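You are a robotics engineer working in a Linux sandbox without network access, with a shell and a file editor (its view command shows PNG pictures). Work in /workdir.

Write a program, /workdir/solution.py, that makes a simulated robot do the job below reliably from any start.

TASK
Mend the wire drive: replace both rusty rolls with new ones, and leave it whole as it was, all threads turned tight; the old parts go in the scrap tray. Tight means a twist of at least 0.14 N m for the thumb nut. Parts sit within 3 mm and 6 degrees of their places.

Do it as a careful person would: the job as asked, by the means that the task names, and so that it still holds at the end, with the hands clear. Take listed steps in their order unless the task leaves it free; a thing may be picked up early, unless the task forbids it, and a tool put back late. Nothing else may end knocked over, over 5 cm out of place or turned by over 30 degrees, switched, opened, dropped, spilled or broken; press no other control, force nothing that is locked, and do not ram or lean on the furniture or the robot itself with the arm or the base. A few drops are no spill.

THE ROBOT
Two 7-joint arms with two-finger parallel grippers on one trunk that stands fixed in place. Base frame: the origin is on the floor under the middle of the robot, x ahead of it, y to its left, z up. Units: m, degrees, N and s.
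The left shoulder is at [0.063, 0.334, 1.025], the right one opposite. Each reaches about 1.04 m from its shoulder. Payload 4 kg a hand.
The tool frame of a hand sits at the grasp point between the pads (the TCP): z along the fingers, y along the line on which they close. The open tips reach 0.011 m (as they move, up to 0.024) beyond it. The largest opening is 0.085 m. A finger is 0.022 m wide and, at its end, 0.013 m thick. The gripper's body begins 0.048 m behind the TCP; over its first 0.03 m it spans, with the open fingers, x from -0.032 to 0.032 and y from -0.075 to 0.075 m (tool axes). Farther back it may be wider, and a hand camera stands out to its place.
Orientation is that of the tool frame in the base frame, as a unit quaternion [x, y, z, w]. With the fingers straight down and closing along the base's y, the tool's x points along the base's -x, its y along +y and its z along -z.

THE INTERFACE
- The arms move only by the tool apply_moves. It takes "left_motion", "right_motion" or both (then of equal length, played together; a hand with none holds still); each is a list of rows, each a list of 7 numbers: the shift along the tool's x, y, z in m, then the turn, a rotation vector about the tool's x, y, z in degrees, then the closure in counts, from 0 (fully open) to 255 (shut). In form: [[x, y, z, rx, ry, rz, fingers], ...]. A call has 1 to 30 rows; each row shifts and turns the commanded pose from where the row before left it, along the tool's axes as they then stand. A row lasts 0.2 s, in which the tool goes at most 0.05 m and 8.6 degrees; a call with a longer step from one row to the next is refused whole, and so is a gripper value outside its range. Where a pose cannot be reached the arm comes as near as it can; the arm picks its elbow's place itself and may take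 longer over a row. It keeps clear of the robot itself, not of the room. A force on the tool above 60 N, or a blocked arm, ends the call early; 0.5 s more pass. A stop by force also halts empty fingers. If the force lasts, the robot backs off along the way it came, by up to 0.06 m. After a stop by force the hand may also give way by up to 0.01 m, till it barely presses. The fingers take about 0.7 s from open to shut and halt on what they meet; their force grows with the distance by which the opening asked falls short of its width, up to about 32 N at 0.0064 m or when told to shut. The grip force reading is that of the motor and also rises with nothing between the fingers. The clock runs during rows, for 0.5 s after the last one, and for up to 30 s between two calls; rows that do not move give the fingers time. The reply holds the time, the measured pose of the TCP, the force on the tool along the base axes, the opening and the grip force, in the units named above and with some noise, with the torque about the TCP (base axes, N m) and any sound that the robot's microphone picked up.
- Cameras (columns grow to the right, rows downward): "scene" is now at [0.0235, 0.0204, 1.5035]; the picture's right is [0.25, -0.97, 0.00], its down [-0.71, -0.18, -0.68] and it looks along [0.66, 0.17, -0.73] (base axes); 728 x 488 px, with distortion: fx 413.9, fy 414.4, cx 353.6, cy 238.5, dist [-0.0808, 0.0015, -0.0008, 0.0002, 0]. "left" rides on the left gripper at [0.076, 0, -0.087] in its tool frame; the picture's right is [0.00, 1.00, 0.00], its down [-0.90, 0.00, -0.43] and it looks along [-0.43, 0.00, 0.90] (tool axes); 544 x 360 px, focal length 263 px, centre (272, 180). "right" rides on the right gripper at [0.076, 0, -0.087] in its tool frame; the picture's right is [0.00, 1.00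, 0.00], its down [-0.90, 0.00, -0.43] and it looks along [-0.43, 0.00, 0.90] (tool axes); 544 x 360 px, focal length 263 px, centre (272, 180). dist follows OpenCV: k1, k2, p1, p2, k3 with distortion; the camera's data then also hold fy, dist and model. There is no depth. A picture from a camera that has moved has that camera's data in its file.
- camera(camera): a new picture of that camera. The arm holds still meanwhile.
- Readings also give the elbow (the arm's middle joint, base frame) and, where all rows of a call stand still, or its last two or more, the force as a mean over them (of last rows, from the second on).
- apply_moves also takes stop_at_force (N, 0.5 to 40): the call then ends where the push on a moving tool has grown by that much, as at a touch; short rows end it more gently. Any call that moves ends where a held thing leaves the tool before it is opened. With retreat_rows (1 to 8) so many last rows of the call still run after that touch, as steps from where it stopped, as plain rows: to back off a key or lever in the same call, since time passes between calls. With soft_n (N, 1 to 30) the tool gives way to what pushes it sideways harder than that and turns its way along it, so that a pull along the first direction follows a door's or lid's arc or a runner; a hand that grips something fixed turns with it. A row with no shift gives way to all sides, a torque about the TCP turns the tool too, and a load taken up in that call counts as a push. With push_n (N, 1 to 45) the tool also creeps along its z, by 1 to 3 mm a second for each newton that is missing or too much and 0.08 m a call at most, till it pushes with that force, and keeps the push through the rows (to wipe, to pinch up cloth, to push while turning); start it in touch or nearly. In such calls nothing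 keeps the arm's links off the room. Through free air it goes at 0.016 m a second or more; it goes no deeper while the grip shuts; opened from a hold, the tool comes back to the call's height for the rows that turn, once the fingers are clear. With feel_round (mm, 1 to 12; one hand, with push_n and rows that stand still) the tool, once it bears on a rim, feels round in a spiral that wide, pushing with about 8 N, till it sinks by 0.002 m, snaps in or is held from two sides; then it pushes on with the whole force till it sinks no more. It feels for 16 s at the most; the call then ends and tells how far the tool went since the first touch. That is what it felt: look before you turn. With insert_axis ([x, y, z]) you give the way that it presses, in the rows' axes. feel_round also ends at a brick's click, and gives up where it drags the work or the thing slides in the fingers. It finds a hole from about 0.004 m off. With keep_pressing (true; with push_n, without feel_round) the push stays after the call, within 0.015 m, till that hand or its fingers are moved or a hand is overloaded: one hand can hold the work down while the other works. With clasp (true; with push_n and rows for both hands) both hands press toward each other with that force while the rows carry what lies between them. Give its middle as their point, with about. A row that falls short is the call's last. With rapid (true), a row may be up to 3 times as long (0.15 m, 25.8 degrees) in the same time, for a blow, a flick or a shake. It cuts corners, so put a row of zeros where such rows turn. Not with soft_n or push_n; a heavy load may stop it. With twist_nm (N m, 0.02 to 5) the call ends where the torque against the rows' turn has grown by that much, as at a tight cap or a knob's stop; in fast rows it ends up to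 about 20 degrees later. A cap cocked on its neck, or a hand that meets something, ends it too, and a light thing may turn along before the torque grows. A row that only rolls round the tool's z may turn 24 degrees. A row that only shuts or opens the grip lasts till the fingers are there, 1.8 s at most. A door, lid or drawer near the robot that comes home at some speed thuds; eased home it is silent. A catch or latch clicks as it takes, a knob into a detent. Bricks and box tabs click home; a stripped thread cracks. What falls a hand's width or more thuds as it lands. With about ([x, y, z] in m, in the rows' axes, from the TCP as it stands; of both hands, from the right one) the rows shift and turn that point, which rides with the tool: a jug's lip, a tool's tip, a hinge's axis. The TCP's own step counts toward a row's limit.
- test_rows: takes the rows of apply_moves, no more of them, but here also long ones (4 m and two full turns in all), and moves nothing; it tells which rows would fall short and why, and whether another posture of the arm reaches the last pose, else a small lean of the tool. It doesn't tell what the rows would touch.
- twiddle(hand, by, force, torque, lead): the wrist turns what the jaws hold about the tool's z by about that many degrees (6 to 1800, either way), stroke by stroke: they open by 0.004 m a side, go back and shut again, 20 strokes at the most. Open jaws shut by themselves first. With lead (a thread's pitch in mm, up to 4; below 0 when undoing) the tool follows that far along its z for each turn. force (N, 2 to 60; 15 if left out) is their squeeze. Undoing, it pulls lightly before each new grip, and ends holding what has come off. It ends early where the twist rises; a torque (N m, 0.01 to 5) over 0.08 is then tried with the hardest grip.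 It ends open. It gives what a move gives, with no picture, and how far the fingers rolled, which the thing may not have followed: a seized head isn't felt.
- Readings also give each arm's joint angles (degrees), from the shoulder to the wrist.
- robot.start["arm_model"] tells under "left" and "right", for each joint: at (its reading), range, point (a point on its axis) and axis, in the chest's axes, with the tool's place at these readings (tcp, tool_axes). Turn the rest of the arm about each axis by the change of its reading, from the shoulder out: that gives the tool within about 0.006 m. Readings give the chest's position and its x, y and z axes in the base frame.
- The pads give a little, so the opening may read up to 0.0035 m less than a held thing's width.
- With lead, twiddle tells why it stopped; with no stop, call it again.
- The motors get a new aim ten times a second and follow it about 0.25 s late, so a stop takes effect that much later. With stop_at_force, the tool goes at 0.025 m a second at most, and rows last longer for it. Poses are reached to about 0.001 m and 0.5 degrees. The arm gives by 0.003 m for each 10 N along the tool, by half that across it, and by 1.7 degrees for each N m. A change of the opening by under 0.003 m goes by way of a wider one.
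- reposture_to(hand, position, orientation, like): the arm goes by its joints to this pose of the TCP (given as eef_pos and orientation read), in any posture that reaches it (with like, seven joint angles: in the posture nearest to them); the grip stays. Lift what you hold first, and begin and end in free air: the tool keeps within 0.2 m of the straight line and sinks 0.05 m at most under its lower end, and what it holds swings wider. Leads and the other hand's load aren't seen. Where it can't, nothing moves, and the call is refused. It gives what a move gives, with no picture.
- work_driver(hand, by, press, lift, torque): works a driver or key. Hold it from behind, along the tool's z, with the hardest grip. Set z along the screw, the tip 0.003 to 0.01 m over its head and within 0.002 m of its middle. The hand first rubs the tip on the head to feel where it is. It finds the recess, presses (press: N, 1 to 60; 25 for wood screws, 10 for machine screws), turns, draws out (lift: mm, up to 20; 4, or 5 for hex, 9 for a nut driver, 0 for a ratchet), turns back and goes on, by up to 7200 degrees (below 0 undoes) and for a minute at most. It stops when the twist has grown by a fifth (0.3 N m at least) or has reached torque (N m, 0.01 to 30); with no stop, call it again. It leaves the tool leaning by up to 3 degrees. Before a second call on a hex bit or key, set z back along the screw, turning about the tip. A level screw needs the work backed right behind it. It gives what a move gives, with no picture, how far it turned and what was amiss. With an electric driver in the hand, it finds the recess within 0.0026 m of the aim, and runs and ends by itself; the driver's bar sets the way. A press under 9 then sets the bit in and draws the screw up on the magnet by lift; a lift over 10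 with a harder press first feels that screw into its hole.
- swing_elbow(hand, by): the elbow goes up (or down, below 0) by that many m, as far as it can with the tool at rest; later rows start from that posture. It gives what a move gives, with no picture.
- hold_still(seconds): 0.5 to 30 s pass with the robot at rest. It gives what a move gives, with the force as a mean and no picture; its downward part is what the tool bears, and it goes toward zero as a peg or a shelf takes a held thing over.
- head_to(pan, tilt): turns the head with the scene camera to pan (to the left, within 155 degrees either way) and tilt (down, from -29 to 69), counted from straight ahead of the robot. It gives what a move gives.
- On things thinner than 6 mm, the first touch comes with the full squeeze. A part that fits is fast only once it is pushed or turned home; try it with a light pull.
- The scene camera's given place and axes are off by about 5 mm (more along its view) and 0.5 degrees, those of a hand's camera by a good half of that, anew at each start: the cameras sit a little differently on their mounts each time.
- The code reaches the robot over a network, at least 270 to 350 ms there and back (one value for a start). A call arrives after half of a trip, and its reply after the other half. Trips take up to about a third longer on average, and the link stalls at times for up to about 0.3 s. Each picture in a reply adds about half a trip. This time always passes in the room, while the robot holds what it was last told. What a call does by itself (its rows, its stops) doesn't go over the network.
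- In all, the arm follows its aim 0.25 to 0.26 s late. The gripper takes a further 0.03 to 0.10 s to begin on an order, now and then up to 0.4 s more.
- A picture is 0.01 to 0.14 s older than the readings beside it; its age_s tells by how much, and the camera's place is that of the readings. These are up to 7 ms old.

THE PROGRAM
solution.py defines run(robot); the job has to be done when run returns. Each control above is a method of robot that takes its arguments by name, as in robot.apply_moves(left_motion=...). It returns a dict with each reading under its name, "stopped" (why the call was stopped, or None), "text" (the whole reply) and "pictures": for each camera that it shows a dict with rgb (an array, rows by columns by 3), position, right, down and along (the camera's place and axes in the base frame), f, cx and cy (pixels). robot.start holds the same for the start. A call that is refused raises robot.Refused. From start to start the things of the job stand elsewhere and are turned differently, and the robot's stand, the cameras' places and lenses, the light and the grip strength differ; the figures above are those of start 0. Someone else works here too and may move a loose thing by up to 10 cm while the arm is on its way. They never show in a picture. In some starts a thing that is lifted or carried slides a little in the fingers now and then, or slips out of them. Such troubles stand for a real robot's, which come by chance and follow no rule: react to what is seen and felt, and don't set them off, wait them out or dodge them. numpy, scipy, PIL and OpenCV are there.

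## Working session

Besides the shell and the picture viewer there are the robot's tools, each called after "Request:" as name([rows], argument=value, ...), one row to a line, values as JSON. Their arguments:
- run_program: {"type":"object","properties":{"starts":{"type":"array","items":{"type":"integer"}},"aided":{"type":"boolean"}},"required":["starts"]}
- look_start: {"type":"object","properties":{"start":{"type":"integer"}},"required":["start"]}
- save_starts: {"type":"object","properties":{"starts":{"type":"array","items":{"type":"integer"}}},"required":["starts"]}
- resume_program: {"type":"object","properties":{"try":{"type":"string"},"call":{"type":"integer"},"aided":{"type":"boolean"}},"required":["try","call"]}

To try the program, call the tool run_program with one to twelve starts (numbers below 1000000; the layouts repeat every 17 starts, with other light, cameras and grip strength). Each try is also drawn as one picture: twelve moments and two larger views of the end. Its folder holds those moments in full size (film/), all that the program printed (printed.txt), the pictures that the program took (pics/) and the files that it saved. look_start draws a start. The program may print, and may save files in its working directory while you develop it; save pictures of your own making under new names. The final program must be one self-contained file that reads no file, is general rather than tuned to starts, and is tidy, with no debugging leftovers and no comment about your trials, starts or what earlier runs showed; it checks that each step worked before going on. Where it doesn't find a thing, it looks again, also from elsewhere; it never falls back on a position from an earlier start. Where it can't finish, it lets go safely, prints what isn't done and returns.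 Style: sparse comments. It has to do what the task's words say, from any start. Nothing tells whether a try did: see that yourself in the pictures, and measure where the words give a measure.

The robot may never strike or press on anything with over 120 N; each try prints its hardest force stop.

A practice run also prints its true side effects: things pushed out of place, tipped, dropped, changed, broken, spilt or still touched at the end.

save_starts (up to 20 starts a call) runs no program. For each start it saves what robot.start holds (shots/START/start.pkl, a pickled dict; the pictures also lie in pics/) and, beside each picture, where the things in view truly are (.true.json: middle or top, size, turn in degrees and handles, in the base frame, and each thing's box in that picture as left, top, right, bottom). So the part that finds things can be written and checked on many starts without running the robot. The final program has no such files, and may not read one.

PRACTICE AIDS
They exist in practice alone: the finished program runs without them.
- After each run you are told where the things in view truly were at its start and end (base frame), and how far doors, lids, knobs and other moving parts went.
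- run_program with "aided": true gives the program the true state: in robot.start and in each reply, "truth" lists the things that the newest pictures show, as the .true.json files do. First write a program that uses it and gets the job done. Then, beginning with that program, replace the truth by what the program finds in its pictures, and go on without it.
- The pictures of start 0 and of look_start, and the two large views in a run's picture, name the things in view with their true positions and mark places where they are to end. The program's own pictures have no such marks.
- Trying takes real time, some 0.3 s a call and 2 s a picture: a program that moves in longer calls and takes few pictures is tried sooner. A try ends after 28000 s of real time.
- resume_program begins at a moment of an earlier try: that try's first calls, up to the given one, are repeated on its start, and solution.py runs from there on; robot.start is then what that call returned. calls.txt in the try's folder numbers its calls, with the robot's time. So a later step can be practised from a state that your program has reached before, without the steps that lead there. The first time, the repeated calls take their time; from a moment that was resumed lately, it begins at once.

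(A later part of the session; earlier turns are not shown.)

```bash
cd /workdir && cat parts/p5_work.py
```

```text
class Thing:
    def __init__(self, kind, pose=None, stud=None):
        self.kind, self.pose = kind, pose
        self.stud = stud    # the bench y of its seat while it is mounted
        self.grip = None    # its pose in the tool frame while it is held
        self.width = 0
        self.sure = False   # whether the last picture showed how it is held
        self.failed = []    # tool orientations that did not get hold of it

    def points(self, pose=None):
        solids = [part.points for part in self.kind.shape if not part.face]
        return place(pose or self.pose, lattice((-48, 48, -10, 10, -4, 4), 8) if self.kind is BAR else np.vstack(solids))


def cheapest(options, extra):
    """The option with the least sum of its own cost and extra(option); options are (cost, option)."""
    best, least = None, 1e4
    for cost, option in sorted(options, key=lambda o: o[0]):
        if cost >= least:
            break
        cost += extra(option, least - cost)
        if cost < least:
            best, least = option, cost
    return best


class Workshop:
    """Looking, carrying, taking and setting down on the bench."""

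    def __init__(self, robot):
        self.robot = robot
        self.readings = dict(robot.start)
        self.arms = [Arm(robot, side, self.readings) for side in ('left', 'right')]
        self.main = self.active = self.bench = self.ground = self.tray = None
        self.things = []

    # What stands where

    def left_end(self):
        table = (self.ground == 0).sum(0) > 15
        return max(0.3, self.bench.xy[0, table, 1].max(initial=0))

    def heights(self, ground, without=None):
        bench = self.bench
        grid = np.maximum(ground, bench.drive).astype(np.float32)
        if self.tray:
            grid[bench.footprint(place(self.tray, TRAY[0].points))] = 0.03
            grid[bench.footprint(place(self.tray, box(-59, 59, -49, 49, 0, 0)))] = 0.004
        for thing in self.things:
            if thing.pose and thing is not without and all(thing is not arm.held for arm in self.arms):
                bench.paint(grid, thing.points(), thing.points()[:, 2].max() - bench.z)
        return grid

    def backdrop(self):
        """Heights that keep the hand off the leaflets behind the drive."""
        return np.clip((self.bench.xy[..., 0] - 0.125) * 2.5, 0, 0.3).astype(np.float32)

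    def airspace(self):
        """The height over each cell that is free for travel."""
        known = self.heights(np.clip(np.nan_to_num(self.ground, nan=0.06), 0.02, None))
        return grow(np.maximum(known, self.backdrop()), 11) + 0.012

    def depths(self, grid, points):
        return self.bench.read(grid, points) + self.bench.z - points[:, 2]

    def in_tray(self, point):
        return self.tray is not None and (abs(local(self.tray, point)) < [0.055, 0.045, 0.04]).all()

    # Moving

    def awkwardness(self, arm, pose):
        """What a pose costs the arm: infinite where it is out of reach."""
        if norm(pose.p - 0.31 * pose.R[:, 2] - arm.shoulder) > 0.745:
            return math.inf
        joints, miss = arm.solve(pose)
        if miss > 0.001 or abs(joints[6]) > 155:
            return math.inf
        cost = (joints[6] / 130) ** 4 + abs(joints[6] - arm.wrist) / 400 + max(0, 25 - joints[3]) / 20
        # Turning the wrist one way swings the elbow out, so that way is spared near the bench's end.
        reach = max(local(self.bench.pose, p)[1] for p in (pose.p, pose.p - 0.31 * pose.R[:, 2])) - self.left_end()
        return cost + np.clip(reach / 0.1 + 2.3, 0, 1) * max(0, joints[6]) / 40 + max(0, reach + 0.06) * 100

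    def hand_points(self, arm):
        points = list(gripper_points(arm.width))
        return np.vstack(points + ([arm.held.points(arm.held.grip)] if arm.held else []))

    def travel(self, arm, goal, opening=None):
        """Takes the hand to a pose, low but clear of all that stands on the bench."""
        points, airspace = self.hand_points(arm), self.airspace()
        if opening is not None:
            points = np.vstack([points, *gripper_points(opening)])
        for _ in range(3):
            path = [arm.pose] + arm.path(goal)
            xy = np.array([pose.p[:2] for pose in path])
            needed = np.array([pose.p[2] + self.depths(airspace, place(pose, points)).max() for pose in path])
            apart = np.linalg.norm(xy[:, None] - xy, axis=2)
            lows = (needed - 1.5 * np.maximum(apart - 0.025, 0)).max(1)
            path = [raised(pose, max(0, z - pose.p[2])) for pose, z in zip(path, lows)]
            if opening is not None and opening > arm.width + 0.003 and path[0].p[2] > arm.pose.p[2] + 0.005:
                arm.move(path.pop(0))
            if opening is not None:
                arm.set_fingers(opening)
            arm.send(arm.steps(path + [goal]))
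            if norm(arm.pose.p - goal.p) < 0.006 and norm(rotvec(arm.pose.R.T @ goal.R)) < 0.05:
                return
        raise Again('the hand did not get where it should')

    def use(self, arm):
        """Makes room for an arm by drawing the other one back."""
        if arm is self.active:
            return arm
        other = self.arms[1 - self.arms.index(arm)]
        side = -1 if arm.side == 'right' else 1
        corners = [(x, y) for x in (-0.18, 0.05) for y in ((-0.33, 0.28) if arm is self.main else (0, 0.33 * side))]
        busy = np.vstack([np.linspace(arm.shoulder, self.bench.point(*c), 20) for c in corners])[:, :2]
        room = lambda p: min(0.3, np.linalg.norm(busy - p[:2], axis=1).min())
        now = other.pose
        if room(now.p) < 0.3 or now.p[2] < self.bench.z + 0.2:
            spots = [other.shoulder * [1, 1, 0] + turn(EZ, a) @ EX * r + EZ * (self.bench.z + 0.33)
                     for a in range(-70, 71, 10) for r in (0.33, 0.4, 0.47)]
            spots = [p for p in spots if (local(self.bench.pose, p)[:2] < [-0.12, 0.25]).all()]
            options = [(-40 * room(p) + 6 * norm(p - now.p), Pose(p, downward(yaw))) for p in spots for yaw in range(0, 360, 45)]
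            goal = cheapest(options, lambda pose, _: self.awkwardness(other, pose))
            if goal:
                self.travel(other, goal)
        self.active = arm
        return arm

    def arm_for(self, point):
        nearer = min(self.arms, key=lambda arm: arm.distance(point) + 0.05 * (arm is not self.main))
        arm = self.use(self.main if self.main.distance(point) < 0.8 else nearer)
        if not arm.calibrated:
            views = [self.look(arm, self.bench.point(0.02, 0, 0.06), 0.3)]
            views.append(self.look(arm, self.bench.point(0.02, 0, 0.06), 0.26, unlike=views))
            fit(HOUSING, self.bench.pose, views, [2e-4] * 6, (8, 6, 4, 2, 2), calibrate=True)
            arm.calibrated = True
        return arm

    # Looking

    def snap(self, arm):
        """A picture by the hand's camera; it also updates the map, and the pose of what the hand holds."""
        reply = arm.call('camera', camera=arm.side)
        view = View(reply['pictures'][arm.side], arm.camera, arm.pose, arm.width)
        if arm.held:
            self.regard(arm.held, view)
            view.cover(view.hidden, arm.held.points(compose(view.tool, arm.held.grip)), 4)
        if self.main.calibrated:
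            self.note_ground(view)
        return view

    def note_ground(self, view):
        ground = self.bench.ground([view])
        self.ground = np.where(np.isnan(ground), self.ground, ground)

    def regard(self, thing, view):
        tool, grip = view.tool, thing.grip
        spread = [0.004, 0.001, 0.004, 0.01, 0.02 if thing.kind is NUT else 0.15, 0.01]
        attempt = lambda dx, dz, lean: fit(thing.kind.shape, compose(tool, Pose(grip.p + [dx, 0, dz], turn(EY, lean) @ grip.R)),
                                           [view], spread, (7, 5, 3, 2, 2), axes=tool.R)
        best = attempt(0, 0, 0)
        if best.score < 0.6:
            slid = [attempt(dx, dz, lean) for dx in (-0.005, 0, 0.005) for dz in (0, 0.005) for lean in (-18, 0, 18)]
            best = max([best._replace(score=best.score + 0.05)] + slid, key=lambda f: f.score)
        thing.sure = best.score > 0.5
        if thing.sure:
            grip = relative(tool, best.pose)
            thing.grip = Pose(grip.p * [1, 0, 1], grip.R)

    def look(self, arm, point, distance=0.2, unlike=(), yaw=None):
        """A picture of a point from a handy direction, and another one than that of the views in unlike."""
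        points, airspace = self.hand_points(arm), self.airspace()
        heights = self.heights(np.zeros_like(self.bench.drive))
        outward = np.cross(unit((point - arm.shoulder) * [1, 1, 0]), EZ)
        options = []
        for a in range(0, 360, 20):
            for lean in (0, -14):
                for out in (0, 12, 24, 36):
                    R = turn(outward, out) @ downward(a, lean)
                    sight = R @ LINE_OF_SIGHT
                    pose = Pose(point - sight * distance - R @ HAND_CAMERA, R)
                    cost = (angle(sight, -EZ) / 30) ** 2 + (angle(R[:, 2], -EZ) / 35) ** 2
                    cost += sum(3 * max(0, 1 - angle(sight, point - v.pose().p) / 30) for v in unlike)
                    if yaw is not None:
                        cost += angle(R[:, 0], downward(yaw)[:, 0]) / 10
                    options.append((cost, pose))

        def extra(pose, budget):
            ray = np.linspace(point, place(pose, HAND_CAMERA), 30)[4:]
            cost = 200 * max(0, self.depths(airspace, place(pose, points)).max()) + 100 * max(0, self.depths(heights, ray).max() + 0.01)
            return cost if cost > budget else cost + self.awkwardness(arm, pose)

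        goal = cheapest(options, extra)
        if goal is None:
            raise Again('no way to look there')
        self.travel(arm, goal, None if arm.held else 0.085)
        return self.snap(arm)

    def sweep(self):
        """Points from which the whole work place is seen."""
        return [self.bench.point(x, y) for x, y in ((-0.06, 0.17), (-0.1, -0.03), (-0.07, -0.22), (0.07, -0.2), (0.07, 0.17), (0.03, 0))]

    def taken(self, thing, point):
        """Whether what shows at this point is something else than the thing looked for."""
        x, y, z = local(self.bench.pose, point)
        if thing.kind is RUSTY and self.in_tray(point) or not (-0.24 < x < 0.2 and -0.005 < z < 0.125):
            return True
        return any(other is not thing and other.kind is thing.kind and other.pose
                   and norm(other.pose.p - point) < (0.03 if other.stud is not None else 0.015) for other in self.things)

    def guesses(self, thing, view):
        poses = self.bench.candidates(thing.kind, view) + ([thing.pose] if thing.pose else [])
        if thing.kind is not NUT:
            poses += [compose(self.bench.pose, seat(thing.kind, y)) for y in ([0] if thing.kind is BAR else STUDS)]
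        fits = [examine(thing.kind, pose, [view]) for pose in poses]
        fits = [f for f in fits if f.score > 0.3 and not self.taken(thing, f.pose.p)]
        near = lambda f: norm(f.pose.p - thing.pose.p) if thing.pose else 0
        return [f.pose for f in sorted(fits, key=lambda f: min(near(f), 0.2) - f.score)]

    def settled(self, thing, pose, views):
        """A fitted pose made exact where the thing lies flat, on the table or in its seat."""
        kind = thing.kind
        up = EZ if pose.R[2, 2] > 0 else -EZ
        if kind is BAR and thing.pose and pose.R[:, 0] @ thing.pose.R[:, 0] < 0:
            pose = Pose(pose.p, pose.R @ turn(EZ, 180))
        if angle(pose.R[:, 2], up) > (9 if kind in (NUT, BAR) else 4) or kind is BAR and abs(pose.R[2, 0]) > 0.05:
            return pose
        pose, spread = Pose(pose.p, swing(pose.R[:, 2], up) @ pose.R), [0.003, 0.003, 0.003, 1e-4, 1e-4, 0.05]
        for y in [0] if kind is BAR else STUDS:
            mounted = compose(self.bench.pose, seat(kind, y))
            if norm((mounted.p - pose.p)[:2]) < 0.003 and abs(mounted.p[2] - pose.p[2]) < 0.002:
                return mounted
        if abs(pose.p[2] - kind.half - self.bench.z) < 0.0025:
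            pose, spread[2] = raised(pose, self.bench.z + kind.half - pose.p[2]), 1e-4
        return fit(kind.shape, pose, views, spread, (3, 2, 2)).pose

    def confirm(self, thing, guess, view):
        """Takes a close look at a guess. Where it is the thing, notes its pose and returns the arm and the views."""
        kind, arm = thing.kind, self.arm_for(guess.p)
        if view.camera is not arm.camera or norm(view.pose().p - guess.p) > 0.24:
            view = self.look(arm, guess.p)
            guess = next((g for g in self.guesses(thing, view) if norm(g.p - guess.p) < 0.04), guess)
        views = [view, self.look(arm, guess.p, unlike=[view])]
        found = examine(kind, guess, views)
        if found.score < 0.68 or tilt_of(found.pose) > 7:
            found = max((examine(kind, g, views, thorough=True) for g in (guess, found.pose)), key=lambda f: f.score)
        if found.score < 0.5 or self.taken(thing, found.pose.p):
            return None
        thing.pose = self.settled(thing, found.pose, views)
        return arm, views

    def locate(self, thing):
        """Finds a thing: first where it was last known, then all over the work place, from several sides."""
        looks = [(point, 0.33) for point in self.sweep()] * 2
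        if thing.pose:
            below = thing.pose.p.copy()
            below[2] = min(below[2], self.bench.z + self.bench.read(self.bench.drive, below) + 0.01)
            looks = [(below, 0.2), (below, 0.32)] + looks
        wrong, seen = [], []
        for point, distance in looks:
            arm = self.arm_for(point) if distance < 0.3 else self.use(self.main)
            try:
                view = self.look(arm, point, distance, [v for p, v in seen if p is point])
                seen.append((point, view))
                for guess in self.guesses(thing, view)[:3]:
                    if sum(norm(guess.p - p) < 0.02 for p in wrong) < (1 if len(seen) < 8 else 2):
                        wrong.append(guess.p)
                        found = self.confirm(thing, guess, view)
                        if found:
                            return found
            except Again:
                continue
        raise Failure(f'a {thing.kind.name} is nowhere to be seen')

    # Taking and setting down

    def clash(self, arm, heights, pads, body):
        """A cost function for tool poses: how far the pads and the rest of the hand come into things, or near them."""
        tight, wide, far = grow(heights, 3), grow(heights, 7), grow(heights, 13)
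        backdrop, solid = self.backdrop(), grow(self.bench.drive, 3)

        def cost(pose, budget):
            near, rest = place(pose, pads), place(pose, body)
            if max(self.depths(solid, near).max(), self.depths(solid, rest).max()) > 0:
                return math.inf
            total = 0
            for grid, points, margin, weight in ((tight, near, 0, 12), (wide, near, 0, 1.5), (far, near, 0, 0.5),
                                                 (wide, rest, 0.003, 12), (far, rest, 0.003, 1), (backdrop, rest, 0, 8)):
                depth = np.clip(self.depths(grid, points) + margin, 0, 0.004) / 0.004
                total += weight * math.sqrt(depth.sum() / 20)
            return total if total > budget else total + self.awkwardness(arm, pose)

        return cost

    def plan_grasp(self, arm, thing, views):
        kind, axis = thing.kind, thing.pose.R[:, 2]
        width = 2 * kind.radius
        middle = thing.pose.p + axis * (0.003 if kind is NUT else 0)
        deepest = 0.008 if kind is NUT or tilt_of(thing.pose) > 10 else kind.half - 0.0007
        lines = [unit(np.cross(EZ, thing.pose.R[:, 0] if kind is BAR else axis)) * s for s in (1, -1)]
        if kind is not BAR:
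            compass = [self.bench.pose.R @ turn(EZ, a) @ EX for a in range(0, 360, 15)]
            lines = [unit(d - axis * (axis @ d)) for d in compass if abs(axis @ d) < 0.18] + [d for d in lines if norm(d) > 0.5]
        options = []
        for y in lines:
            plumb = unit(y * y[2] - EZ)
            square = math.degrees(math.atan2(np.cross(plumb, -axis) @ y, plumb @ -axis))
            for lean in {0, 10, 20, 30, 45, -10, -20, -30, -45, round(float(np.clip(square, -45, 45)))}:
                z = turn(y, lean) @ plumb
                R = np.c_[np.cross(y, z), y, z]
                askew = angle(z, -axis)
                cost = 0.0015 * lean ** 2 + 20 * abs(y[2]) + sum(4 * (norm(rotvec(R.T @ old)) < 0.4) for old in thing.failed)
                if kind is not RUSTY:
                    cost += 3 * (askew > 3) + 0.2 * max(0, askew - 25)
                aside = -np.sign(R[2, 0]) * min(0.006, abs(lean) / 6000)
                for depth in np.arange(deepest, 0, -0.001):
                    options.append((cost + 500 * (deepest - depth), Pose(middle - R @ [aside, 0, finger_tip(width) - depth], R)))
        ground = np.nan_to_num(self.bench.ground(views, [other.points() for other in self.things if other.pose]))
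        return cheapest(options, self.clash(arm, self.heights(ground, thing), *gripper_points(width + 0.011, width)))

    def hold(self, arm, thing):
        """Notes that the shut fingers hold the thing."""
        if not -0.005 < arm.width - 2 * thing.kind.radius < 0.003:
            raise Again(f'the fingers did not close on the {thing.kind.name}')
        grip = relative(arm.pose, thing.pose)
        axis = unit(grip.R[:, 2] * [1, 0, 1])
        thing.grip, thing.width = Pose(grip.p * [1, 0, 1], swing(grip.R[:, 2], axis) @ grip.R), arm.width
        arm.held = thing

    def grab(self, thing, found=None):
        """Takes a thing up from wherever it lies; returns the arm that holds it."""
        arm, views = found or self.locate(thing)
        kind = thing.kind
        grasp = self.plan_grasp(arm, thing, views)
        if grasp is None:
            raise Again(f'no room to take the {kind.name}')
        self.travel(arm, raised(grasp, 0.05), 2 * kind.radius + 0.011)
        view = self.snap(arm)
        found = examine(kind, thing.pose, [view])
        if found.score < 0.4 or norm(np.cross(found.pose.p - thing.pose.p, unit(thing.pose.p - view.pose().p))) > 0.004:
            raise Again(f'the {kind.name} is no longer where it was')
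        before = thing.pose
        thing.pose = self.settled(thing, examine(kind, before, views + [view]).pose, views + [view])
        spin = swing(before.R[:, 0] * [1, 1, 0], thing.pose.R[:, 0] * [1, 1, 0]) if kind is BAR else np.eye(3)
        grasp = Pose(grasp.p + thing.pose.p - before.p, (spin if np.trace(spin) > 2.9 else np.eye(3)) @ grasp.R)
        thing.failed.append(grasp.R)
        arm.move(raised(grasp, 0.022), stop_at_force=5)
        arm.settle(raised(grasp, 0.022), 0.0006)
        arm.shift(EZ * (grasp.p[2] - arm.pose.p[2]), stop_at_force=4)
        if arm.pose.p[2] - grasp.p[2] > 0.004:
            raise Again(f'the fingers met something beside the {kind.name}')
        arm.fingers(0)
        self.hold(arm, thing)
        self.lift(arm, thing)
        thing.failed.clear()
        return arm

    def lift(self, arm, thing):
        x, y, z = local(self.bench.pose, thing.pose.p)
        beside = np.array([x, y]) - np.clip([x, y], [-0.04, -0.095], [0.084, 0.095])
        reach = 0.05 if thing.kind is BAR else thing.kind.radius
        if z < PLATE - 0.01 and norm(beside) < reach + 0.016:
            way = [EZ * 0.008, self.bench.pose.R[:, :2] @ unit(beside) * 0.018, EZ * 0.025]
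        else:
            way = [EZ * (max(0.008, STUD_TIP + 0.006 + thing.kind.half - z) if z > PLATE else 0.03)]
        for by in way:
            if arm.shift(by, stop_at_force=7):
                arm.send([STILL])
                arm.shift(EZ * -0.05, stop_at_force=3)
                arm.fingers(2 * thing.kind.radius + 0.008)
                raise Again(f'the {thing.kind.name} is caught on something')
        thing.stud = None
        self.snap(arm)

    def plan_release(self, arm, spots, heights):
        """The tool pose that sets the held thing down on one of the spots; spots are (cost, point)."""
        thing = arm.held
        pads, body = gripper_points(thing.width + 0.009, thing.width)
        pads = np.vstack([pads, thing.points(thing.grip)])
        axis = thing.grip.R[:, 2]
        level = round(float(np.clip(math.degrees(math.atan2(axis[0], -axis[2])), -45, 45)))
        yaw = math.degrees(rotvec(self.bench.pose.R)[2])
        options = []
        for lean in {0, 10, 20, 30, 40, -10, -20, -30, -40, level}:
            for a in range(0, 360, 15):
                R = downward(yaw + a, lean)
                tilt = angle(R @ axis, EZ)
                cost = 0.001 * lean ** 2 + (0.25 * tilt if thing.kind is NUT else 0.1 * min(tilt, 180 - tilt))
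                offset = R @ thing.grip.p * [1, 1, 0] + EZ * ((pads @ R[2]).min() - 0.0005)
                options += [(cost + extra, Pose(point - offset, R)) for extra, point in spots]
        clash = self.clash(arm, heights, pads, body)
        roomy = grow(heights, 25)

        def extra(pose, budget):
            crowded = 0 if thing.kind is RUSTY else 4 * np.mean(self.depths(roomy, thing.points(compose(pose, thing.grip))) > 0)
            return crowded + clash(pose, budget - crowded)

        goal = cheapest(options, extra)
        if goal is None:
            raise Failure(f'no place to set the {thing.kind.name} down')
        return goal

    def release(self, arm, goal):
        """Lowers the held thing till it touches, lets go and draws back; returns a view of it."""
        thing = arm.held
        arm.move(raised(goal, 0.012), stop_at_force=4)
        arm.shift(EZ * (goal.p[2] - 0.006 - arm.pose.p[2]), stop_at_force=3)
        thing.pose = compose(arm.pose, thing.grip)
        arm.fingers(thing.width + 0.009)
        arm.shift(EZ * 0.05)
        return self.snap(arm)

    def room(self):
        """For each cell, how far the bare table goes on around it."""
        free = self.heights(np.nan_to_num(self.ground, nan=1)) == 0
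        return cv2.distanceTransform(free.astype(np.uint8), cv2.DIST_L2, 5) * Bench.CELL

    def free_spots(self, arm):
        bench = self.bench
        cost = 150 * np.maximum(0, (0.06 if arm.held.kind is BAR else 0.05) - self.room())
        cost += 25 * abs(bench.xy[..., 0] + 0.11) + 6 * abs(bench.xy[..., 1] - local(bench.pose, arm.pose.p)[1])
        for thing in self.things:
            if thing.pose and thing is not arm.held:
                cost += 40 * np.maximum(0, 0.09 - np.linalg.norm((bench.points(0) - thing.pose.p)[..., :2], axis=2))
        for user in {arm, self.main}:
            cost += 60 * np.maximum(0, np.linalg.norm((bench.points(0) - user.shoulder)[..., :2], axis=2) - 0.68)
        spots = []
        for _ in range(6):
            at = np.unravel_index(cost.argmin(), cost.shape)
            spots.append((cost[at], bench.point(*bench.xy[at])))
            cost[np.linalg.norm(bench.xy - bench.xy[at], axis=2) < 0.02] = math.inf
        return spots

    def set_aside(self, arm):
        """Sets the held thing down on a free patch of the table."""
        thing = arm.held
        for _ in range(3):
            goal = self.plan_release(arm, self.free_spots(arm), self.heights(np.nan_to_num(self.ground, nan=0.05)))
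            spot, before = place(goal, thing.grip.p), self.room()
            self.travel(arm, raised(goal, 0.05))
            self.snap(arm)
            if self.bench.read(self.room(), spot) > min(0.035, self.bench.read(before, spot) - 0.008):
                break
        view = self.release(arm, goal)
        found = examine(thing.kind, thing.pose, [view])
        if found.score > 0.45:
            thing.pose = self.settled(thing, found.pose, [view])
        else:
            self.locate(thing)
```

```bash
cd /workdir && cat parts/p6_job.py; cat parts/dbg.py; cat mk.py rp.py
```

```text
PITCH = 0.001
STROKE = 300
TIGHT = 0.19


class Job(Workshop):
    def __init__(self, robot):
        super().__init__(robot)
        self.nuts = [Thing(NUT, stud=y) for y in STUDS]
        self.bar = Thing(BAR, stud=0)
        self.rusty = [Thing(RUSTY, stud=y) for y in STUDS]
        self.new = [Thing(NEW) for _ in STUDS]
        self.things = [*self.nuts, self.bar, *self.rusty, *self.new]
        self.scrapped = []

    def steps(self):
        sides = list(zip(('left', 'right'), STUDS, self.nuts, self.rusty, self.new))
        return ([('find the drive', self.find_bench), ('measure the drive', self.measure), ('look over the bench', self.survey)]
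                + [(f'take the {side} thumb nut off', self.take_off_nut, nut, y) for side, y, nut, _, _ in sides]
                + [('take the keeper bar off', self.take_off_bar)]
                + [(f'put the {side} rusty roll in the scrap tray', self.scrap, roll) for side, _, _, roll, _ in sides]
                + [(f'fit the {side} new roll', self.mount, roll, y) for side, y, _, _, roll in sides]
                + [('put the keeper bar back', self.mount, self.bar, 0)]
                + [(f'screw the {side} thumb nut on tight', self.screw_on, nut, y) for side, y, nut, _, _ in sides]
                + [('check the work', self.inspect)])

    def attempt(self, step, *arguments):
        for _ in range(8):
            try:
                return step(*arguments)
            except Again as trouble:
                print(f'Trying again: {trouble}.')
                reason = trouble
                self.free_hands()
        raise Failure(reason)

    def free_hands(self):
        for arm in self.arms:
            try:
                if arm.held:
                    self.set_aside(arm)
            except Again as trouble:
                print(f'While setting it down, {trouble}.')
            if arm.held:
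                arm.shift(EZ * -0.2, stop_at_force=3)
                arm.held.pose = compose(arm.pose, arm.held.grip)
            if arm.closure == 255:
                arm.fingers(arm.width + 0.009)
            if self.bench and arm.pose.p[2] < self.bench.z + 0.13:
                arm.shift(EZ * min(0.05, self.bench.z + 0.135 - arm.pose.p[2]), stop_at_force=8)

    # Getting to know the place

    def find_bench(self):
        cameras = {arm.side: arm for arm in self.arms}
        pan, tilt = self.readings['head pan, tilt']
        for by in (None, 0, -30, 30, -60, 60):
            pictures = self.robot.start['pictures']
            if by is not None:
                self.arms[0].call('head_to', pan=float(np.clip(pan + by, -150, 150)), tilt=tilt)
                pictures = self.arms[0].call('camera', camera='scene')['pictures']
            for name, picture in sorted(pictures.items(), reverse=True):
                arm = cameras.get(name)
                pose = find_drive(View(picture, arm.camera, arm.pose, arm.width) if arm else View(picture, Camera(name)))
                if pose:
                    return self.adopt(pose)
            if by == 0:
                for arm, side in zip(self.arms, (1, -1)):
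                    arm.shift(unit((arm.shoulder - arm.pose.p) * [1, 1, 0]) * max(0, arm.distance(arm.pose.p) - 0.36), stop_at_force=10)
        raise Failure('the wire drive is nowhere to be seen')

    def adopt(self, pose):
        self.bench = Bench(pose)
        self.ground = np.full(self.bench.drive.shape, np.nan, np.float32)
        self.main = self.main or min(self.arms, key=lambda arm: max(arm.distance(self.bench.point(0, y)) for y in STUDS))
        for thing in self.things:
            if thing.stud is not None:
                thing.pose = compose(pose, seat(thing.kind, thing.stud))

    def measure(self):
        """Views from all round give both the drive's exact place and the camera's on the hand."""
        arm = self.use(self.main)
        views = [self.look(arm, self.bench.point(-0.01, 0, 0.06), 0.3)]
        pose = find_drive(views[0])
        if pose is None or norm(pose.p - self.bench.pose.p) > 0.06:
            self.find_bench()
            raise Again('the drive is not where it seemed to be')
        self.adopt(pose)
        yaw = math.degrees(rotvec(pose.R)[2])
        for a in (270, 225, 135, 90):
            views.append(self.look(arm, self.bench.point(0.012, 0, 0.07), 0.2, views[-1:], yaw + a))
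        found = fit(WORN_DRIVE, pose, views, [0.01, 0.01, 0.01, 1e-4, 1e-4, 0.05], (10, 8, 6, 4, 3, 2, 2), calibrate=True)
        if found.score < 0.45:
            arm.camera.mount[:] = 0
            raise Again('the views of the drive do not agree')
        arm.calibrated = True
        self.adopt(found.pose)
        for view in views[::-1]:
            self.note_ground(view)

    def survey(self):
        points = self.sweep()
        for point in points[2::-1] + points[3:]:
            view = self.look(self.main, point, 0.33)
            self.tray = self.bench.find_tray([view]) or self.tray
            for roll in self.new:
                if roll.pose is None:
                    roll.pose = next((g for g in self.guesses(roll, view) if examine(NEW, g, [view]).score > 0.55), None)
            if point is points[0] and self.tray and all(roll.pose for roll in self.new):
                break
        for roll in self.new:
            if roll.pose is None:
                self.locate(roll)

    # Taking apart

    def over_stud(self, y, height, wrist):
        """The upright tool pose on a stud's axis with the wrist at this angle."""
        pose = Pose(self.bench.point(0, y, height), downward(180))
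        for _ in range(2):
            pose = Pose(pose.p, pose.R @ turn(EZ, wrist - self.main.solve(pose)[0][6]))
        return pose

    def regrip(self, arm, pose, back):
        """Lets go of the nut, rolls the hand back to a pose and takes hold again."""
        arm.held = None
        arm.set_fingers(0.037)
        if back:
            arm.send([STILL] + arm.roll(back))
        arm.send(arm.nudge(pose, 0.8))
        arm.fingers(0)
        if abs(arm.width - 0.025) > 0.004:
            raise Again('the fingers did not close on the thumb nut')

    def holds_on(self, arm):
        """Whether the nut in the fingers resists a light pull."""
        start = arm.pose.p[2]
        for _ in range(6):
            arm.send([[0, 0, -0.0027, 0, 0, 0]] + [STILL] * 3)
            if arm.pose.p[2] - start > 0.004:
                return False
            if arm.reading('force')[2] < -4:
                break
        return True

    def unscrew(self, nut, y):
        arm = self.use(self.main)
        height = nut.pose.p[2] - self.bench.z
        grasp = self.over_stud(y, height + finger_tip(0.025) - 0.005, STROKE / 2)
        self.travel(arm, raised(grasp, 0.025), 0.037)
        arm.settle(raised(grasp, 0.022), 0.0006)
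        arm.shift(EZ * (grasp.p[2] - arm.pose.p[2]), stop_at_force=5)
        lead = PITCH * STROKE / 360
        for stroke in range(14):
            rise = min(stroke * lead, NUT.seat + 0.006 - height)
            self.regrip(arm, raised(grasp, rise), STROKE if stroke else 0)
            below = arm.pose.p[2] - self.bench.z - height - rise
            arm.send(arm.roll(-STROKE, -lead))
            if not self.holds_on(arm):
                nut.pose, nut.stud = Pose(arm.pose.p - EZ * below, np.eye(3)), None
                self.hold(arm, nut)
                return self.lift(arm, nut)
        raise Again('the thumb nut does not come off')

    def on_stud(self, nut):
        """The y of the stud on which a nut stands, if any."""
        x, y, z = local(self.bench.pose, nut.pose.p)
        return next((s for s in STUDS if math.hypot(x, y - s) < 0.003 and z > NUT.seat - 0.003 and tilt_of(nut.pose) < 8), None)

    def grab(self, thing, found=None):
        if thing.kind is NUT:
            found = self.locate(thing)
            if self.on_stud(thing) is not None:
                self.unscrew(thing, self.on_stud(thing))
                return self.main
        return super().grab(thing, found)

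    def take_off_nut(self, nut, y):
        if nut.stud is None:
            self.grab(nut)
        else:
            nut.stud = None
            self.unscrew(nut, y)
        self.set_aside(self.active)

    def take_off_bar(self):
        self.set_aside(self.grab(self.bar))

    def check_tray(self, arm):
        """Finds the tray anew; returns the poses of the rusty rolls in it."""
        looks = [(point, 0.33) for point in self.sweep()]
        if self.tray:
            looks = [(self.tray.p, 0.23), (self.tray.p, 0.33)] + looks
        for point, distance in looks:
            view = self.look(arm, point, distance)
            tray = self.bench.find_tray([view])
            if tray and (distance > 0.3 or norm(tray.p - point) > 0.04):
                view = self.look(arm, tray.p, 0.23)
                tray = self.bench.find_tray([view])
            if tray:
                self.tray = tray
                return self.rolls_in_tray(view)
        raise Failure('the scrap tray is nowhere to be seen')

    def rolls_in_tray(self, view):
        guesses = self.bench.candidates(RUSTY, view) + [roll.pose for roll in self.rusty]
        poses = []
        for found in sorted((examine(RUSTY, g, [view]) for g in guesses if self.in_tray(g.p)), key=lambda f: -f.score):
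            if found.score > 0.35 and self.in_tray(found.pose.p) and all(norm(found.pose.p - p.p) > 0.012 for p in poses):
                poses.append(found.pose)
        for roll, pose in zip(self.scrapped, poses):
            roll.pose = pose
        return poses

    def scrap(self, roll):
        if roll.stud is None and len(self.check_tray(self.use(self.main))) > len(self.scrapped):
            return self.scrapped.append(roll)
        arm = self.grab(roll)
        if arm is not self.main:
            self.set_aside(arm)
            arm = self.grab(roll)
        for _ in range(4):
            spots = [(abs(y) * 50, place(self.tray, [x, y, 0.004])) for x in (-0.025, 0.025) for y in (0, -0.016, 0.016)]
            goal = self.plan_release(arm, spots, self.heights(np.zeros_like(self.ground)))
            self.travel(arm, raised(goal, 0.05))
            found = fit(TRAY, self.tray, [self.snap(arm)], [0.01, 0.01, 1e-4, 1e-4, 1e-4, 0.1])
            if found.score > 0.4 and norm(found.pose.p - self.tray.p) < 0.003:
                break
            self.check_tray(arm)
        else:
            raise Again('the scrap tray is not where it was')
        view = self.release(arm, goal)
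        if len(self.rolls_in_tray(view)) <= len(self.scrapped) and len(self.check_tray(arm)) <= len(self.scrapped):
            raise Again('the rusty roll is not in the tray')
        self.scrapped.append(roll)

    # Putting together

    def well_held(self, thing):
        (x, _, z), askew = thing.grip.p, angle(thing.grip.R[:, 2], -EZ)
        overlap = finger_tip(thing.width) - z + thing.kind.half
        return thing.sure and askew < 4 and abs(x) < (0.004 if thing.kind is NUT else 0.007) and 0.004 < overlap < 2 * thing.kind.half + 0.002

    def fetch(self, thing):
        """Gets a thing square into the main hand, if need be by setting it down and taking it anew."""
        for _ in range(6):
            arm = self.grab(thing)
            if arm is self.main and self.well_held(thing):
                return arm
            self.set_aside(arm)
        raise Failure(f'the {thing.kind.name} cannot be taken squarely')

    def present(self, arm, y, R):
        """Holds the thing level just over the studs; returns the tool's height with the thing in its seat."""
        thing = arm.held

        def seated():
            axis = R @ thing.grip.R[:, 2]
            level = swing(axis, EZ) @ R if angle(axis, EZ) > 1.5 else R
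            return Pose(self.bench.point(0, y, thing.kind.seat) - level @ thing.grip.p, level)

        clear = STUD_TIP + thing.kind.half - thing.kind.seat
        self.travel(arm, raised(seated(), clear + 0.016))
        grip = thing.grip
        self.snap(arm)
        if not thing.sure or norm(thing.grip.p - grip.p) < 0.002:
            thing.grip, thing.sure = grip, True
        if not self.well_held(thing):
            raise Again(f'the {thing.kind.name} has slid in the fingers')
        arm.move(raised(seated(), clear + 0.004), stop_at_force=4)
        arm.settle(raised(seated(), clear + 0.004))
        return seated().p[2]

    def mount(self, thing, y):
        """Slides a roll or the bar down the studs."""
        arm, kind = self.fetch(thing), thing.kind
        yaw = math.degrees(rotvec(self.bench.pose.R)[2])
        turned_round = lambda R: kind is BAR and R @ thing.grip.R[:, 0] @ self.bench.pose.R[:, 1] < 0
        options = [(3 * turned_round(R), Pose(self.bench.point(0, y, 0.13), R)) for R in (downward(yaw + 90), downward(yaw - 90))]
        R = cheapest(options, lambda pose, _: self.awkwardness(arm, pose)).R
        for _ in range(3):
            home = self.present(arm, y, R)
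            arm.shift(EZ * (home - 0.005 - arm.pose.p[2]), stop_at_force=5)
            if arm.pose.p[2] > home + 0.002:
                arm.send([STILL] * 3, push_n=8, feel_round=2.5)
            if arm.pose.p[2] < home + 0.002:
                break
            arm.shift(EZ * 0.025, stop_at_force=7)
        else:
            raise Again(f'the {kind.name} does not go on')
        arm.fingers(thing.width + 0.009)
        thing.pose = compose(self.bench.pose, seat(kind, y))
        arm.shift(EZ * 0.05, stop_at_force=7)
        if not self.is_seated(thing, y, [self.snap(arm)]):
            raise Again(f'the {kind.name} does not sit in its place')
        thing.stud = y

    def is_seated(self, thing, y, views):
        home = compose(self.bench.pose, seat(thing.kind, y))
        for _ in range(3):
            found = fit(thing.kind.shape, home, views, [0.001, 0.001, 0.004, 0.1, 0.1, 0.05])
            if found.score > 0.4 and norm(found.pose.p - home.p) < 0.0024 and tilt_of(found.pose) < 5:
                return True
            views = views + [self.look(self.main, home.p, 0.18, views)]
        return False

    def screw_on(self, nut, y):
        arm = self.fetch(nut)
        R = self.over_stud(y, 0.12, -STROKE / 2).R
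        for tries in range(4):
            home = self.present(arm, y, R)
            arm.shift(EZ * (home - arm.pose.p[2]), stop_at_force=4)
            if tries:
                arm.send([STILL] * 3, push_n=6, feel_round=2)
            arm.send(arm.roll(240, pace=8), push_n=5, twist_nm=0.12, about=[float(nut.grip.p[0]), 0, 0])
            if self.holds_on(arm):
                break
            arm.shift(EZ * 0.015, stop_at_force=7)
        else:
            raise Again('the thumb nut does not take the thread')
        lead, height = PITCH * STROKE / 360, NUT.seat + finger_tip(0.025) - 0.005
        nut.pose = compose(self.bench.pose, raised(seat(NUT, y), 0.005))
        start = self.over_stud(y, height, -STROKE / 2)
        for stroke in range(14):
            turned = (math.degrees(rotvec(start.R.T @ arm.pose.R)[2]) + 20) % 360 - 20
            self.regrip(arm, raised(start, max(0, 0.0055 - stroke * lead)), -turned or -1)
            if arm.send(arm.roll(STROKE, lead, 22.5 if stroke < 5 else 10), twist_nm=0.1) and self.tighten(arm):
                break
        else:
            raise Again('the thumb nut does not get tight')
        arm.fingers(0.037)
        arm.shift(EZ * 0.035, stop_at_force=7)
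        if not self.is_seated(nut, y, [self.snap(arm)]):
            raise Again('the thumb nut is not all the way down')
        nut.pose, nut.stud = compose(self.bench.pose, seat(NUT, y)), y

    def tighten(self, arm):
        """Turns on in small steps till the twist says tight; False where the nut runs free or the wrist at its end."""
        twists = []
        while len(twists) < 20 and arm.wrist < 168:
            arm.send(arm.roll(3))
            twists.append(arm.twist(2))
            if twists[-1] > TIGHT and arm.twist(3) > TIGHT - 0.01:
                return True
            if len(twists) > 2 and twists[-1] < 0.05:
                return False
        # A weak grip slides round the nut below that mark; the twist that it keeps up then has to do.
        return len(twists) == 20 and np.mean(sorted(twists)[-10:]) > TIGHT - 0.03

    def inspect(self):
        arm = self.use(self.main)
        count = len(self.check_tray(arm))
        if count < 2:
            count = max(count, len(self.rolls_in_tray(self.look(arm, self.tray.p, 0.2, [self.snap(arm)]))))
        self.scrapped = self.scrapped[:count]
        for roll in self.rusty:
            if roll not in self.scrapped:
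                self.scrap(roll)
        views = [self.look(arm, self.bench.point(0, 0, 0.08), 0.22)]
        for nut in self.nuts:
            if not self.is_seated(nut, nut.stud, views):
                raise Failure('a thumb nut is not in its place')

    def withdraw(self):
        self.free_hands()
        if self.active:
            self.look(self.active, self.bench.point(-0.12, 0), 0.36)


def run(robot):
    job = Job(robot)
    steps = job.steps()
    try:
        while steps:
            job.attempt(*steps[0][1:])
            print(f'Done: {steps.pop(0)[0]}.')
    except Exception as trouble:
        print(f'Stopped: {trouble}. Not done: {"; ".join(step[0] for step in steps)}.')
    try:
        job.withdraw()
    except Exception as trouble:
        print(f'The hand could not be drawn back: {trouble}.')
# ---- development tracing ----
import json as _json, functools as _ft, builtins as _bi, traceback as _tb, time as _time
_log=open('log.txt','w',buffering=1); _S={'t':0,'truth':None,'n':0,'job':None}
np.set_printoptions(suppress=True,linewidth=200,legacy='1.25')
def _w(*a): _log.write('%6.1f '%_S['t']+' '.join(str(x) for x in a)+'\n')
def print(*a):
    _w('PRINT',*a)
    if not str(a[0]).startswith('Done'): _bi.print('%.0f'%_S['t'],*a)
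def _b(p):
    j=_S['job']
    return (np.round(local(j.bench.pose,p)*1000,1) if j and j.bench else np.round(np.array(p)*1000,1)).tolist()
def _f(x):
    if isinstance(x,Pose): return '<%s tilt%.0f>'%(_b(x.p),min(tilt_of(x),180-tilt_of(x)) if abs(x.R[2,2])>2 else tilt_of(x))
    if isinstance(x,Fit): return 'Fit(%s s%.2f v%.2f)'%(_f(x.pose),x.score,x.seen)
    if isinstance(x,Thing): return x.kind.name
    if isinstance(x,Kind): return x.name
    if isinstance(x,Arm): return x.side
    if isinstance(x,View): return 'v%s'%getattr(x,'n','')
    if isinstance(x,np.ndarray): return str(_b(x)) if x.shape==(3,) else 'arr'
    if isinstance(x,(list,tuple)): return '['+' '.join(_f(y) for y in x[:4])+']'
    if isinstance(x,float): return '%.4g'%x
    if isinstance(x,Workshop): return ''
    return str(x)[:30]
def _trace(owner,name):
    fn=getattr(owner,name) if owner else globals()[name]
    @_ft.wraps(fn)
    def g(*a,**k):
        t0=_time.process_time(); r=fn(*a,**k); dt=_time.process_time()-t0
        _w('  >',name,*[_f(x) for x in a],'->',_f(r),'cpu%.1f'%dt if dt>1 and not owner else ''); return r
    if owner: setattr(owner,name,g)
    else: globals()[name]=g
for _n in('find_drive','examine'): _trace(None,_n)
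for _n in('plan_grasp','plan_release','guesses','settled','confirm'): _trace(Workshop,_n)
for _n in('is_seated','rolls_in_tray','holds_on','tighten'): _trace(Job,_n)
_trace(Bench,'find_tray'); _trace(Arm,'twist')
_fit=fit
def fit(shape,start,views,spread,*a,**k):
    r=_fit(shape,start,views,spread,*a,**k)
    import sys
    who=sys._getframe(1).f_code.co_name
    if who in('measure','arm_for','scrap','is_seated'): _w('  > fit',who,_f(start),_f(r),np.round(r.pose.p,4),'mount',np.round(views[0].camera.mount*1000,1) if k.get('calibrate') else '')
    if who=='<lambda>': _S['rs']=max(_S.get('rs',0),r.score)
    return r
_regard=Workshop.regard
def _reg(self,thing,view):
    _S['rs']=0; _regard(self,thing,view); o=''
    ts=[t for t in _S['truth'] or [] if t['name']==thing.kind.name]
    if ts:
        t=min(ts,key=lambda t:norm(np.array(t['centre'])-view.tool.p)); o='true %s tilt %s'%(np.round(local(view.tool,t['centre'])*1000,1),t['tilt'])
    _w('  > regard',thing.kind.name,np.round(thing.grip.p*1000,1),'askew %.1f'%angle(thing.grip.R[:,2],-EZ),'s%.2f'%_S['rs'],thing.sure,o)
Workshop.regard=_reg
_vinit=View.__init__
def _vi(self,*a,**k): _vinit(self,*a,**k); self.n=_S['n']
View.__init__=_vi
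class _Robot:
    def __init__(s,r): s._r=r; s.start=r.start; s.Refused=r.Refused; s.views=[]; s.last=dict(r.start)
    def __getattr__(s,name):
        fn=getattr(s._r,name)
        def g(**k):
            _S['n']+=1
            r0=fn(**k); s.last.update(r0); r=dict(s.last); r['truth']=r0.get('truth'); r['stopped']=r0.get('stopped'); _S['t']=r['time_s']
            side='left' if 'left_motion' in k else 'right' if 'right_motion' in k else k.get('hand') or k.get('camera')
            if side not in('left','right'): _w(_S['n'],name,k); return r0
            R=Rotation.from_quat(r[side+'_orientation']).as_matrix(); q=r[side+'_joint angles']; o=''
            if name=='camera':
                _S['truth']=r.get('truth'); j=_S['job']
                arm=[a for a in j.arms if a.side==side][0]
                s.views.append(dict(n=_S['n'],side=side,p=r[side+'_eef_pos'],q=r[side+'_orientation'],w=r[side+'_grip_width'],truth=r.get('truth'),mount=arm.camera.mount.tolist(),bench=[j.bench.pose.p.tolist(),j.bench.pose.R.tolist()]))
                _json.dump(s.views,open('views.json','w'))
                o='PIC '+' '.join('%s%s%s'%(t['name'].split()[0][:3],[round(x) for x in _b(t['centre'])],'t%d'%t['tilt'] if t['tilt'] else '') for t in r.get('truth') or [] if 'centre' in t and norm(np.array(t['centre'])-r[side+'_eef_pos'])<0.22)
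            elif name=='apply_moves':
                rows=np.array(k[side+'_motion']); o='%dr rz%.0f g%d %s'%(len(rows),rows[:,5].sum(),rows[-1,6],{a:b for a,b in k.items() if 'motion' not in a} or '')
            _w(_S['n'],side[0],_b(r[side+'_eef_pos']),'ln%.1f'%angle(R[:,2],-EZ),'j3 %.0f j4 %.0f j7 %.0f eY%.0f'%(q[2],q[3],q[6],_b(r[side+'_elbow'])[1]),'w%.1f'%(r[side+'_grip_width']*1000),'F',r[side+'_force'],'Tz',r[side+'_ft_torque'][2],o,('STOP '+r['stopped']) if r['stopped'] else '',
               *[l for l in r['text'].split('\n') if not l.startswith(('left','right','chest','head','time','mean','pict','truth')) and len(l)<300 and name!='camera' and not (r['stopped'] and r['stopped'] in l)])
            return r0
        return g
_jinit=Job.__init__
def _ji(self,r): _jinit(self,r); _S['job']=self
Job.__init__=_ji
_att=Job.attempt
def _a(self,*a):
    try: return _att(self,*a)
    except Failure: raise
    except Exception: _w(_tb.format_exc()); _bi.print(_tb.format_exc()[-700:]); raise
Job.attempt=_a
_run=run
def run(robot):
    try: _run(_Robot(robot))
    except Exception: _w(_tb.format_exc()); _bi.print(_tb.format_exc()[-900:])
    j=_S['job']
    if j.bench: cv2.imwrite('ground.png',np.clip(np.nan_to_num(j.heights(np.nan_to_num(j.ground,nan=0.1)))*2500,0,255).astype(np.uint8)[::-1,::-1])
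    _bi.print('end %.0f s'%_S['t'])
import sys
P=['p1_vision.py','p2_things.py','p3_seeing.py','p4_arm.py','p5_work.py','p6_job.py']
src='\n\n'.join(open('/workdir/parts/'+n).read() for n in P+[a+'.py' for a in sys.argv[1:]])
compile(src,'solution.py','exec'); open('/workdir/solution.py','w').write(src); print(len(src.split('\n')),'lines')
"""offline replay helpers: S = solution namespace; job(run) and view(run,n)"""
import json,glob,pickle,types,re,numpy as np,cv2
from scipy.spatial.transform import Rotation
P=['p1_vision.py','p2_things.py','p3_seeing.py','p4_arm.py','p5_work.py','p6_job.py']
S=types.ModuleType('S'); exec(compile('\n\n'.join(open('/workdir/parts/'+n).read() for n in P),'sol','exec'),S.__dict__)
np.set_printoptions(suppress=True,precision=3,linewidth=200)
def recs(run):
    R=json.load(open(f'/workdir/runs/{run}/views.json'))
    F=[f for f in sorted(glob.glob(f'/workdir/runs/{run}/pics/*.png'),key=lambda f:int(f.split('/')[-1].split('_')[0])) if '/000_' not in f and 'scene' not in f]
    for r,f in zip(R,F): r['file']=f
    return {r['n']:r for r in R if 'file' in r}
def view(r,cam=None):
    d=json.load(open(r['file'][:-4]+'.json')); d['rgb']=cv2.imread(r['file'])[...,::-1]
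    cam=cam or S.Camera(r['side']); cam.mount=np.array(r['mount'])
    return S.View(d,cam,S.Pose(np.array(r['p']),Rotation.from_quat(r['q']).as_matrix()),r['w'])
def job(run,r):
    k=int(run.split('start')[1])%17
    j=S.Job(types.SimpleNamespace(start=pickle.load(open(f'/workdir/shots/{k}/start.pkl','rb'))))
    j.adopt(S.Pose(*map(np.array,r['bench']))); return j
def draw(v,items,scale=2):
    im=cv2.resize(np.clip(v.rgb,0,255).astype(np.uint8)[...,::-1].copy(),None,fx=scale,fy=scale,interpolation=cv2.INTER_CUBIC)
    for shape,pose in items:
        sp=S.outline(shape,pose,v)[0]
        for p in v.project(S.place(pose,sp)): cv2.circle(im,tuple(int(x) for x in (p+0.5)*scale),1,(0,255,255),-1)
    return im
```

View /workdir/start0/pics/000_scene.png

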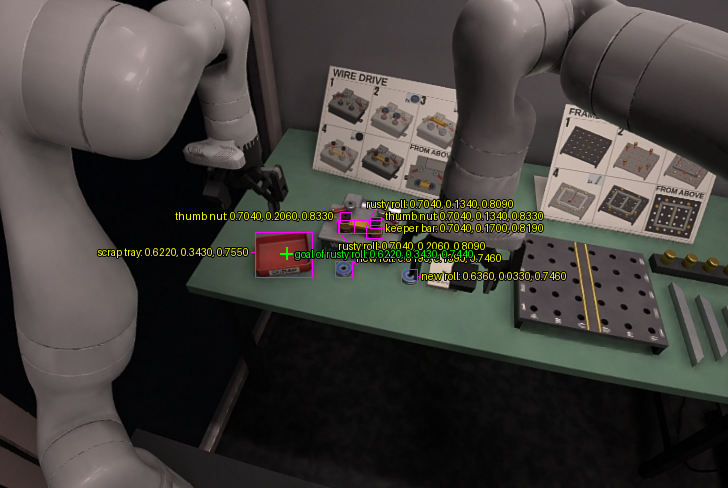

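```bash
cd /workdir && ls runs tmp && cat tmp/a4.py && cat lg.py && nproc
```

```text
runs:
002_start0
003_start0
004_start0
005_start0
005_start12
005_start13
005_start16
006_start12
006_start13
007_start0
008_start0
008_start14
008_start15
008_start2
008_start6
008_start7
009_start0
010_start0
010_start11
010_start13
010_start16
010_start3
010_start4
011_start0
011_start11
011_start13
011_start16
011_start3
011_start4
012_start0
012_start13
013_start1
013_start10
013_start11
013_start12
013_start15
013_start16
013_start2
013_start3
013_start4
013_start5
013_start8
013_start9

tmp:
a1.py
a2.py
a3.py
a4.py
cal008.pkl
col.pkl
cs.py
m.png
m0.png
m12.png
m6.png
o.png
t1.py
t2.py
t3.py
t4.py
t5.py
t6.py
t7.py
z.png
import sys; sys.path.insert(0,'/workdir')
from rp import *
import os
out=[]
for d in sorted(glob.glob('runs/01[23]_*')):
    run=os.path.basename(d); R=recs(run); cams={}
    last=R[max(R)]; j=job(run,last)
    f=[]
    for n in sorted(R)[:5]:
        v=view(R[n]); P=S.find_drive(v); f.append(None if P is None else round(S.norm(P.p-j.bench.pose.p)*1000))
    print(run,f)
    for n,r in R.items():
        if n<250: continue
        for t in r['truth']:
            if t['name']=='thumb nut' and abs(t['centre'][2]-0.833)<0.0011 and S.norm(np.array(t['centre'])-r['p'])<0.2:
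                v=view(r,cams.setdefault(r['side'],S.Camera(r['side'])))
                y=0.036*np.sign(S.local(j.bench.pose,t['centre'])[1]); home=S.compose(j.bench.pose,S.seat(S.NUT,y))
                a=S.fit(S.NUT.shape[:1],home,[v],[3e-4,3e-4,0.004,1e-4,1e-4,1e-4]); b=S.fit(S.NUT.shape[:1],S.raised(home,0.004),[v],[3e-4,3e-4,0.004,1e-4,1e-4,1e-4])
                if a.seen>0.5: out.append((S.angle(v.pose().p-home.p,S.EZ),S.norm(v.pose().p-home.p)*1000,(a.pose.p[2]-home.p[2])*1000,(b.pose.p[2]-home.p[2])*1000,a.score))
out=np.array(out)
for lo,hi in((0,8),(8,16),(16,25),(25,60)):
    o=out[(out[:,0]>=lo)&(out[:,0]<hi)]; print(lo,hi,len(o)); 
    if len(o): print(np.percentile(o[:,1:],[0,10,50,90,100],axis=0).T.round(2))
import sys,re
# usage: lg.py run t0 t1 [flags]  e: examine lines, p: truth in pics, j: joints
run,t0,t1=sys.argv[1],float(sys.argv[2]),float(sys.argv[3]); fl=sys.argv[4] if len(sys.argv)>4 else ''
for l in open(f'/workdir/runs/{run}/log.txt'):
    try: t=float(l[:7])
    except: print(l.rstrip()); continue
    if not t0<=t<=t1 or 'keys' in l or '> load' in l: continue
    if 'examine' in l and 'e' not in fl: continue
    l=l.rstrip()
    if 'PIC' in l:
        l=re.sub(r' [lr] \[.*PIC',' PIC',l)
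        if 'p' not in fl: l=l[:l.index('PIC')+3]
    if 'j' not in fl: l=re.sub(r' j3 \S+ j4 \S+','',l); l=re.sub(r' eY\S+','',l)
    l=re.sub(r'STOP stopped in row (\d+) \(\w+ hand\): the (\w+).*',r'STOP r\1 \2',l)
    l=re.sub(r'(plan_release  \w+) .* arr',r'\1',l); l=l.replace('<<run_path>.Bench object at 0x','').replace("'stop_at_force'",'saf').replace(', ',',').replace('rz-0 ','').replace('rz0 ','').replace('  ',' ').replace("'",'')
    if 'm' in fl and re.match(r'\s*[\d.]+ \d+ ',l) and 'STOP' not in l: continue
    print(l.strip()[:210])
2
```

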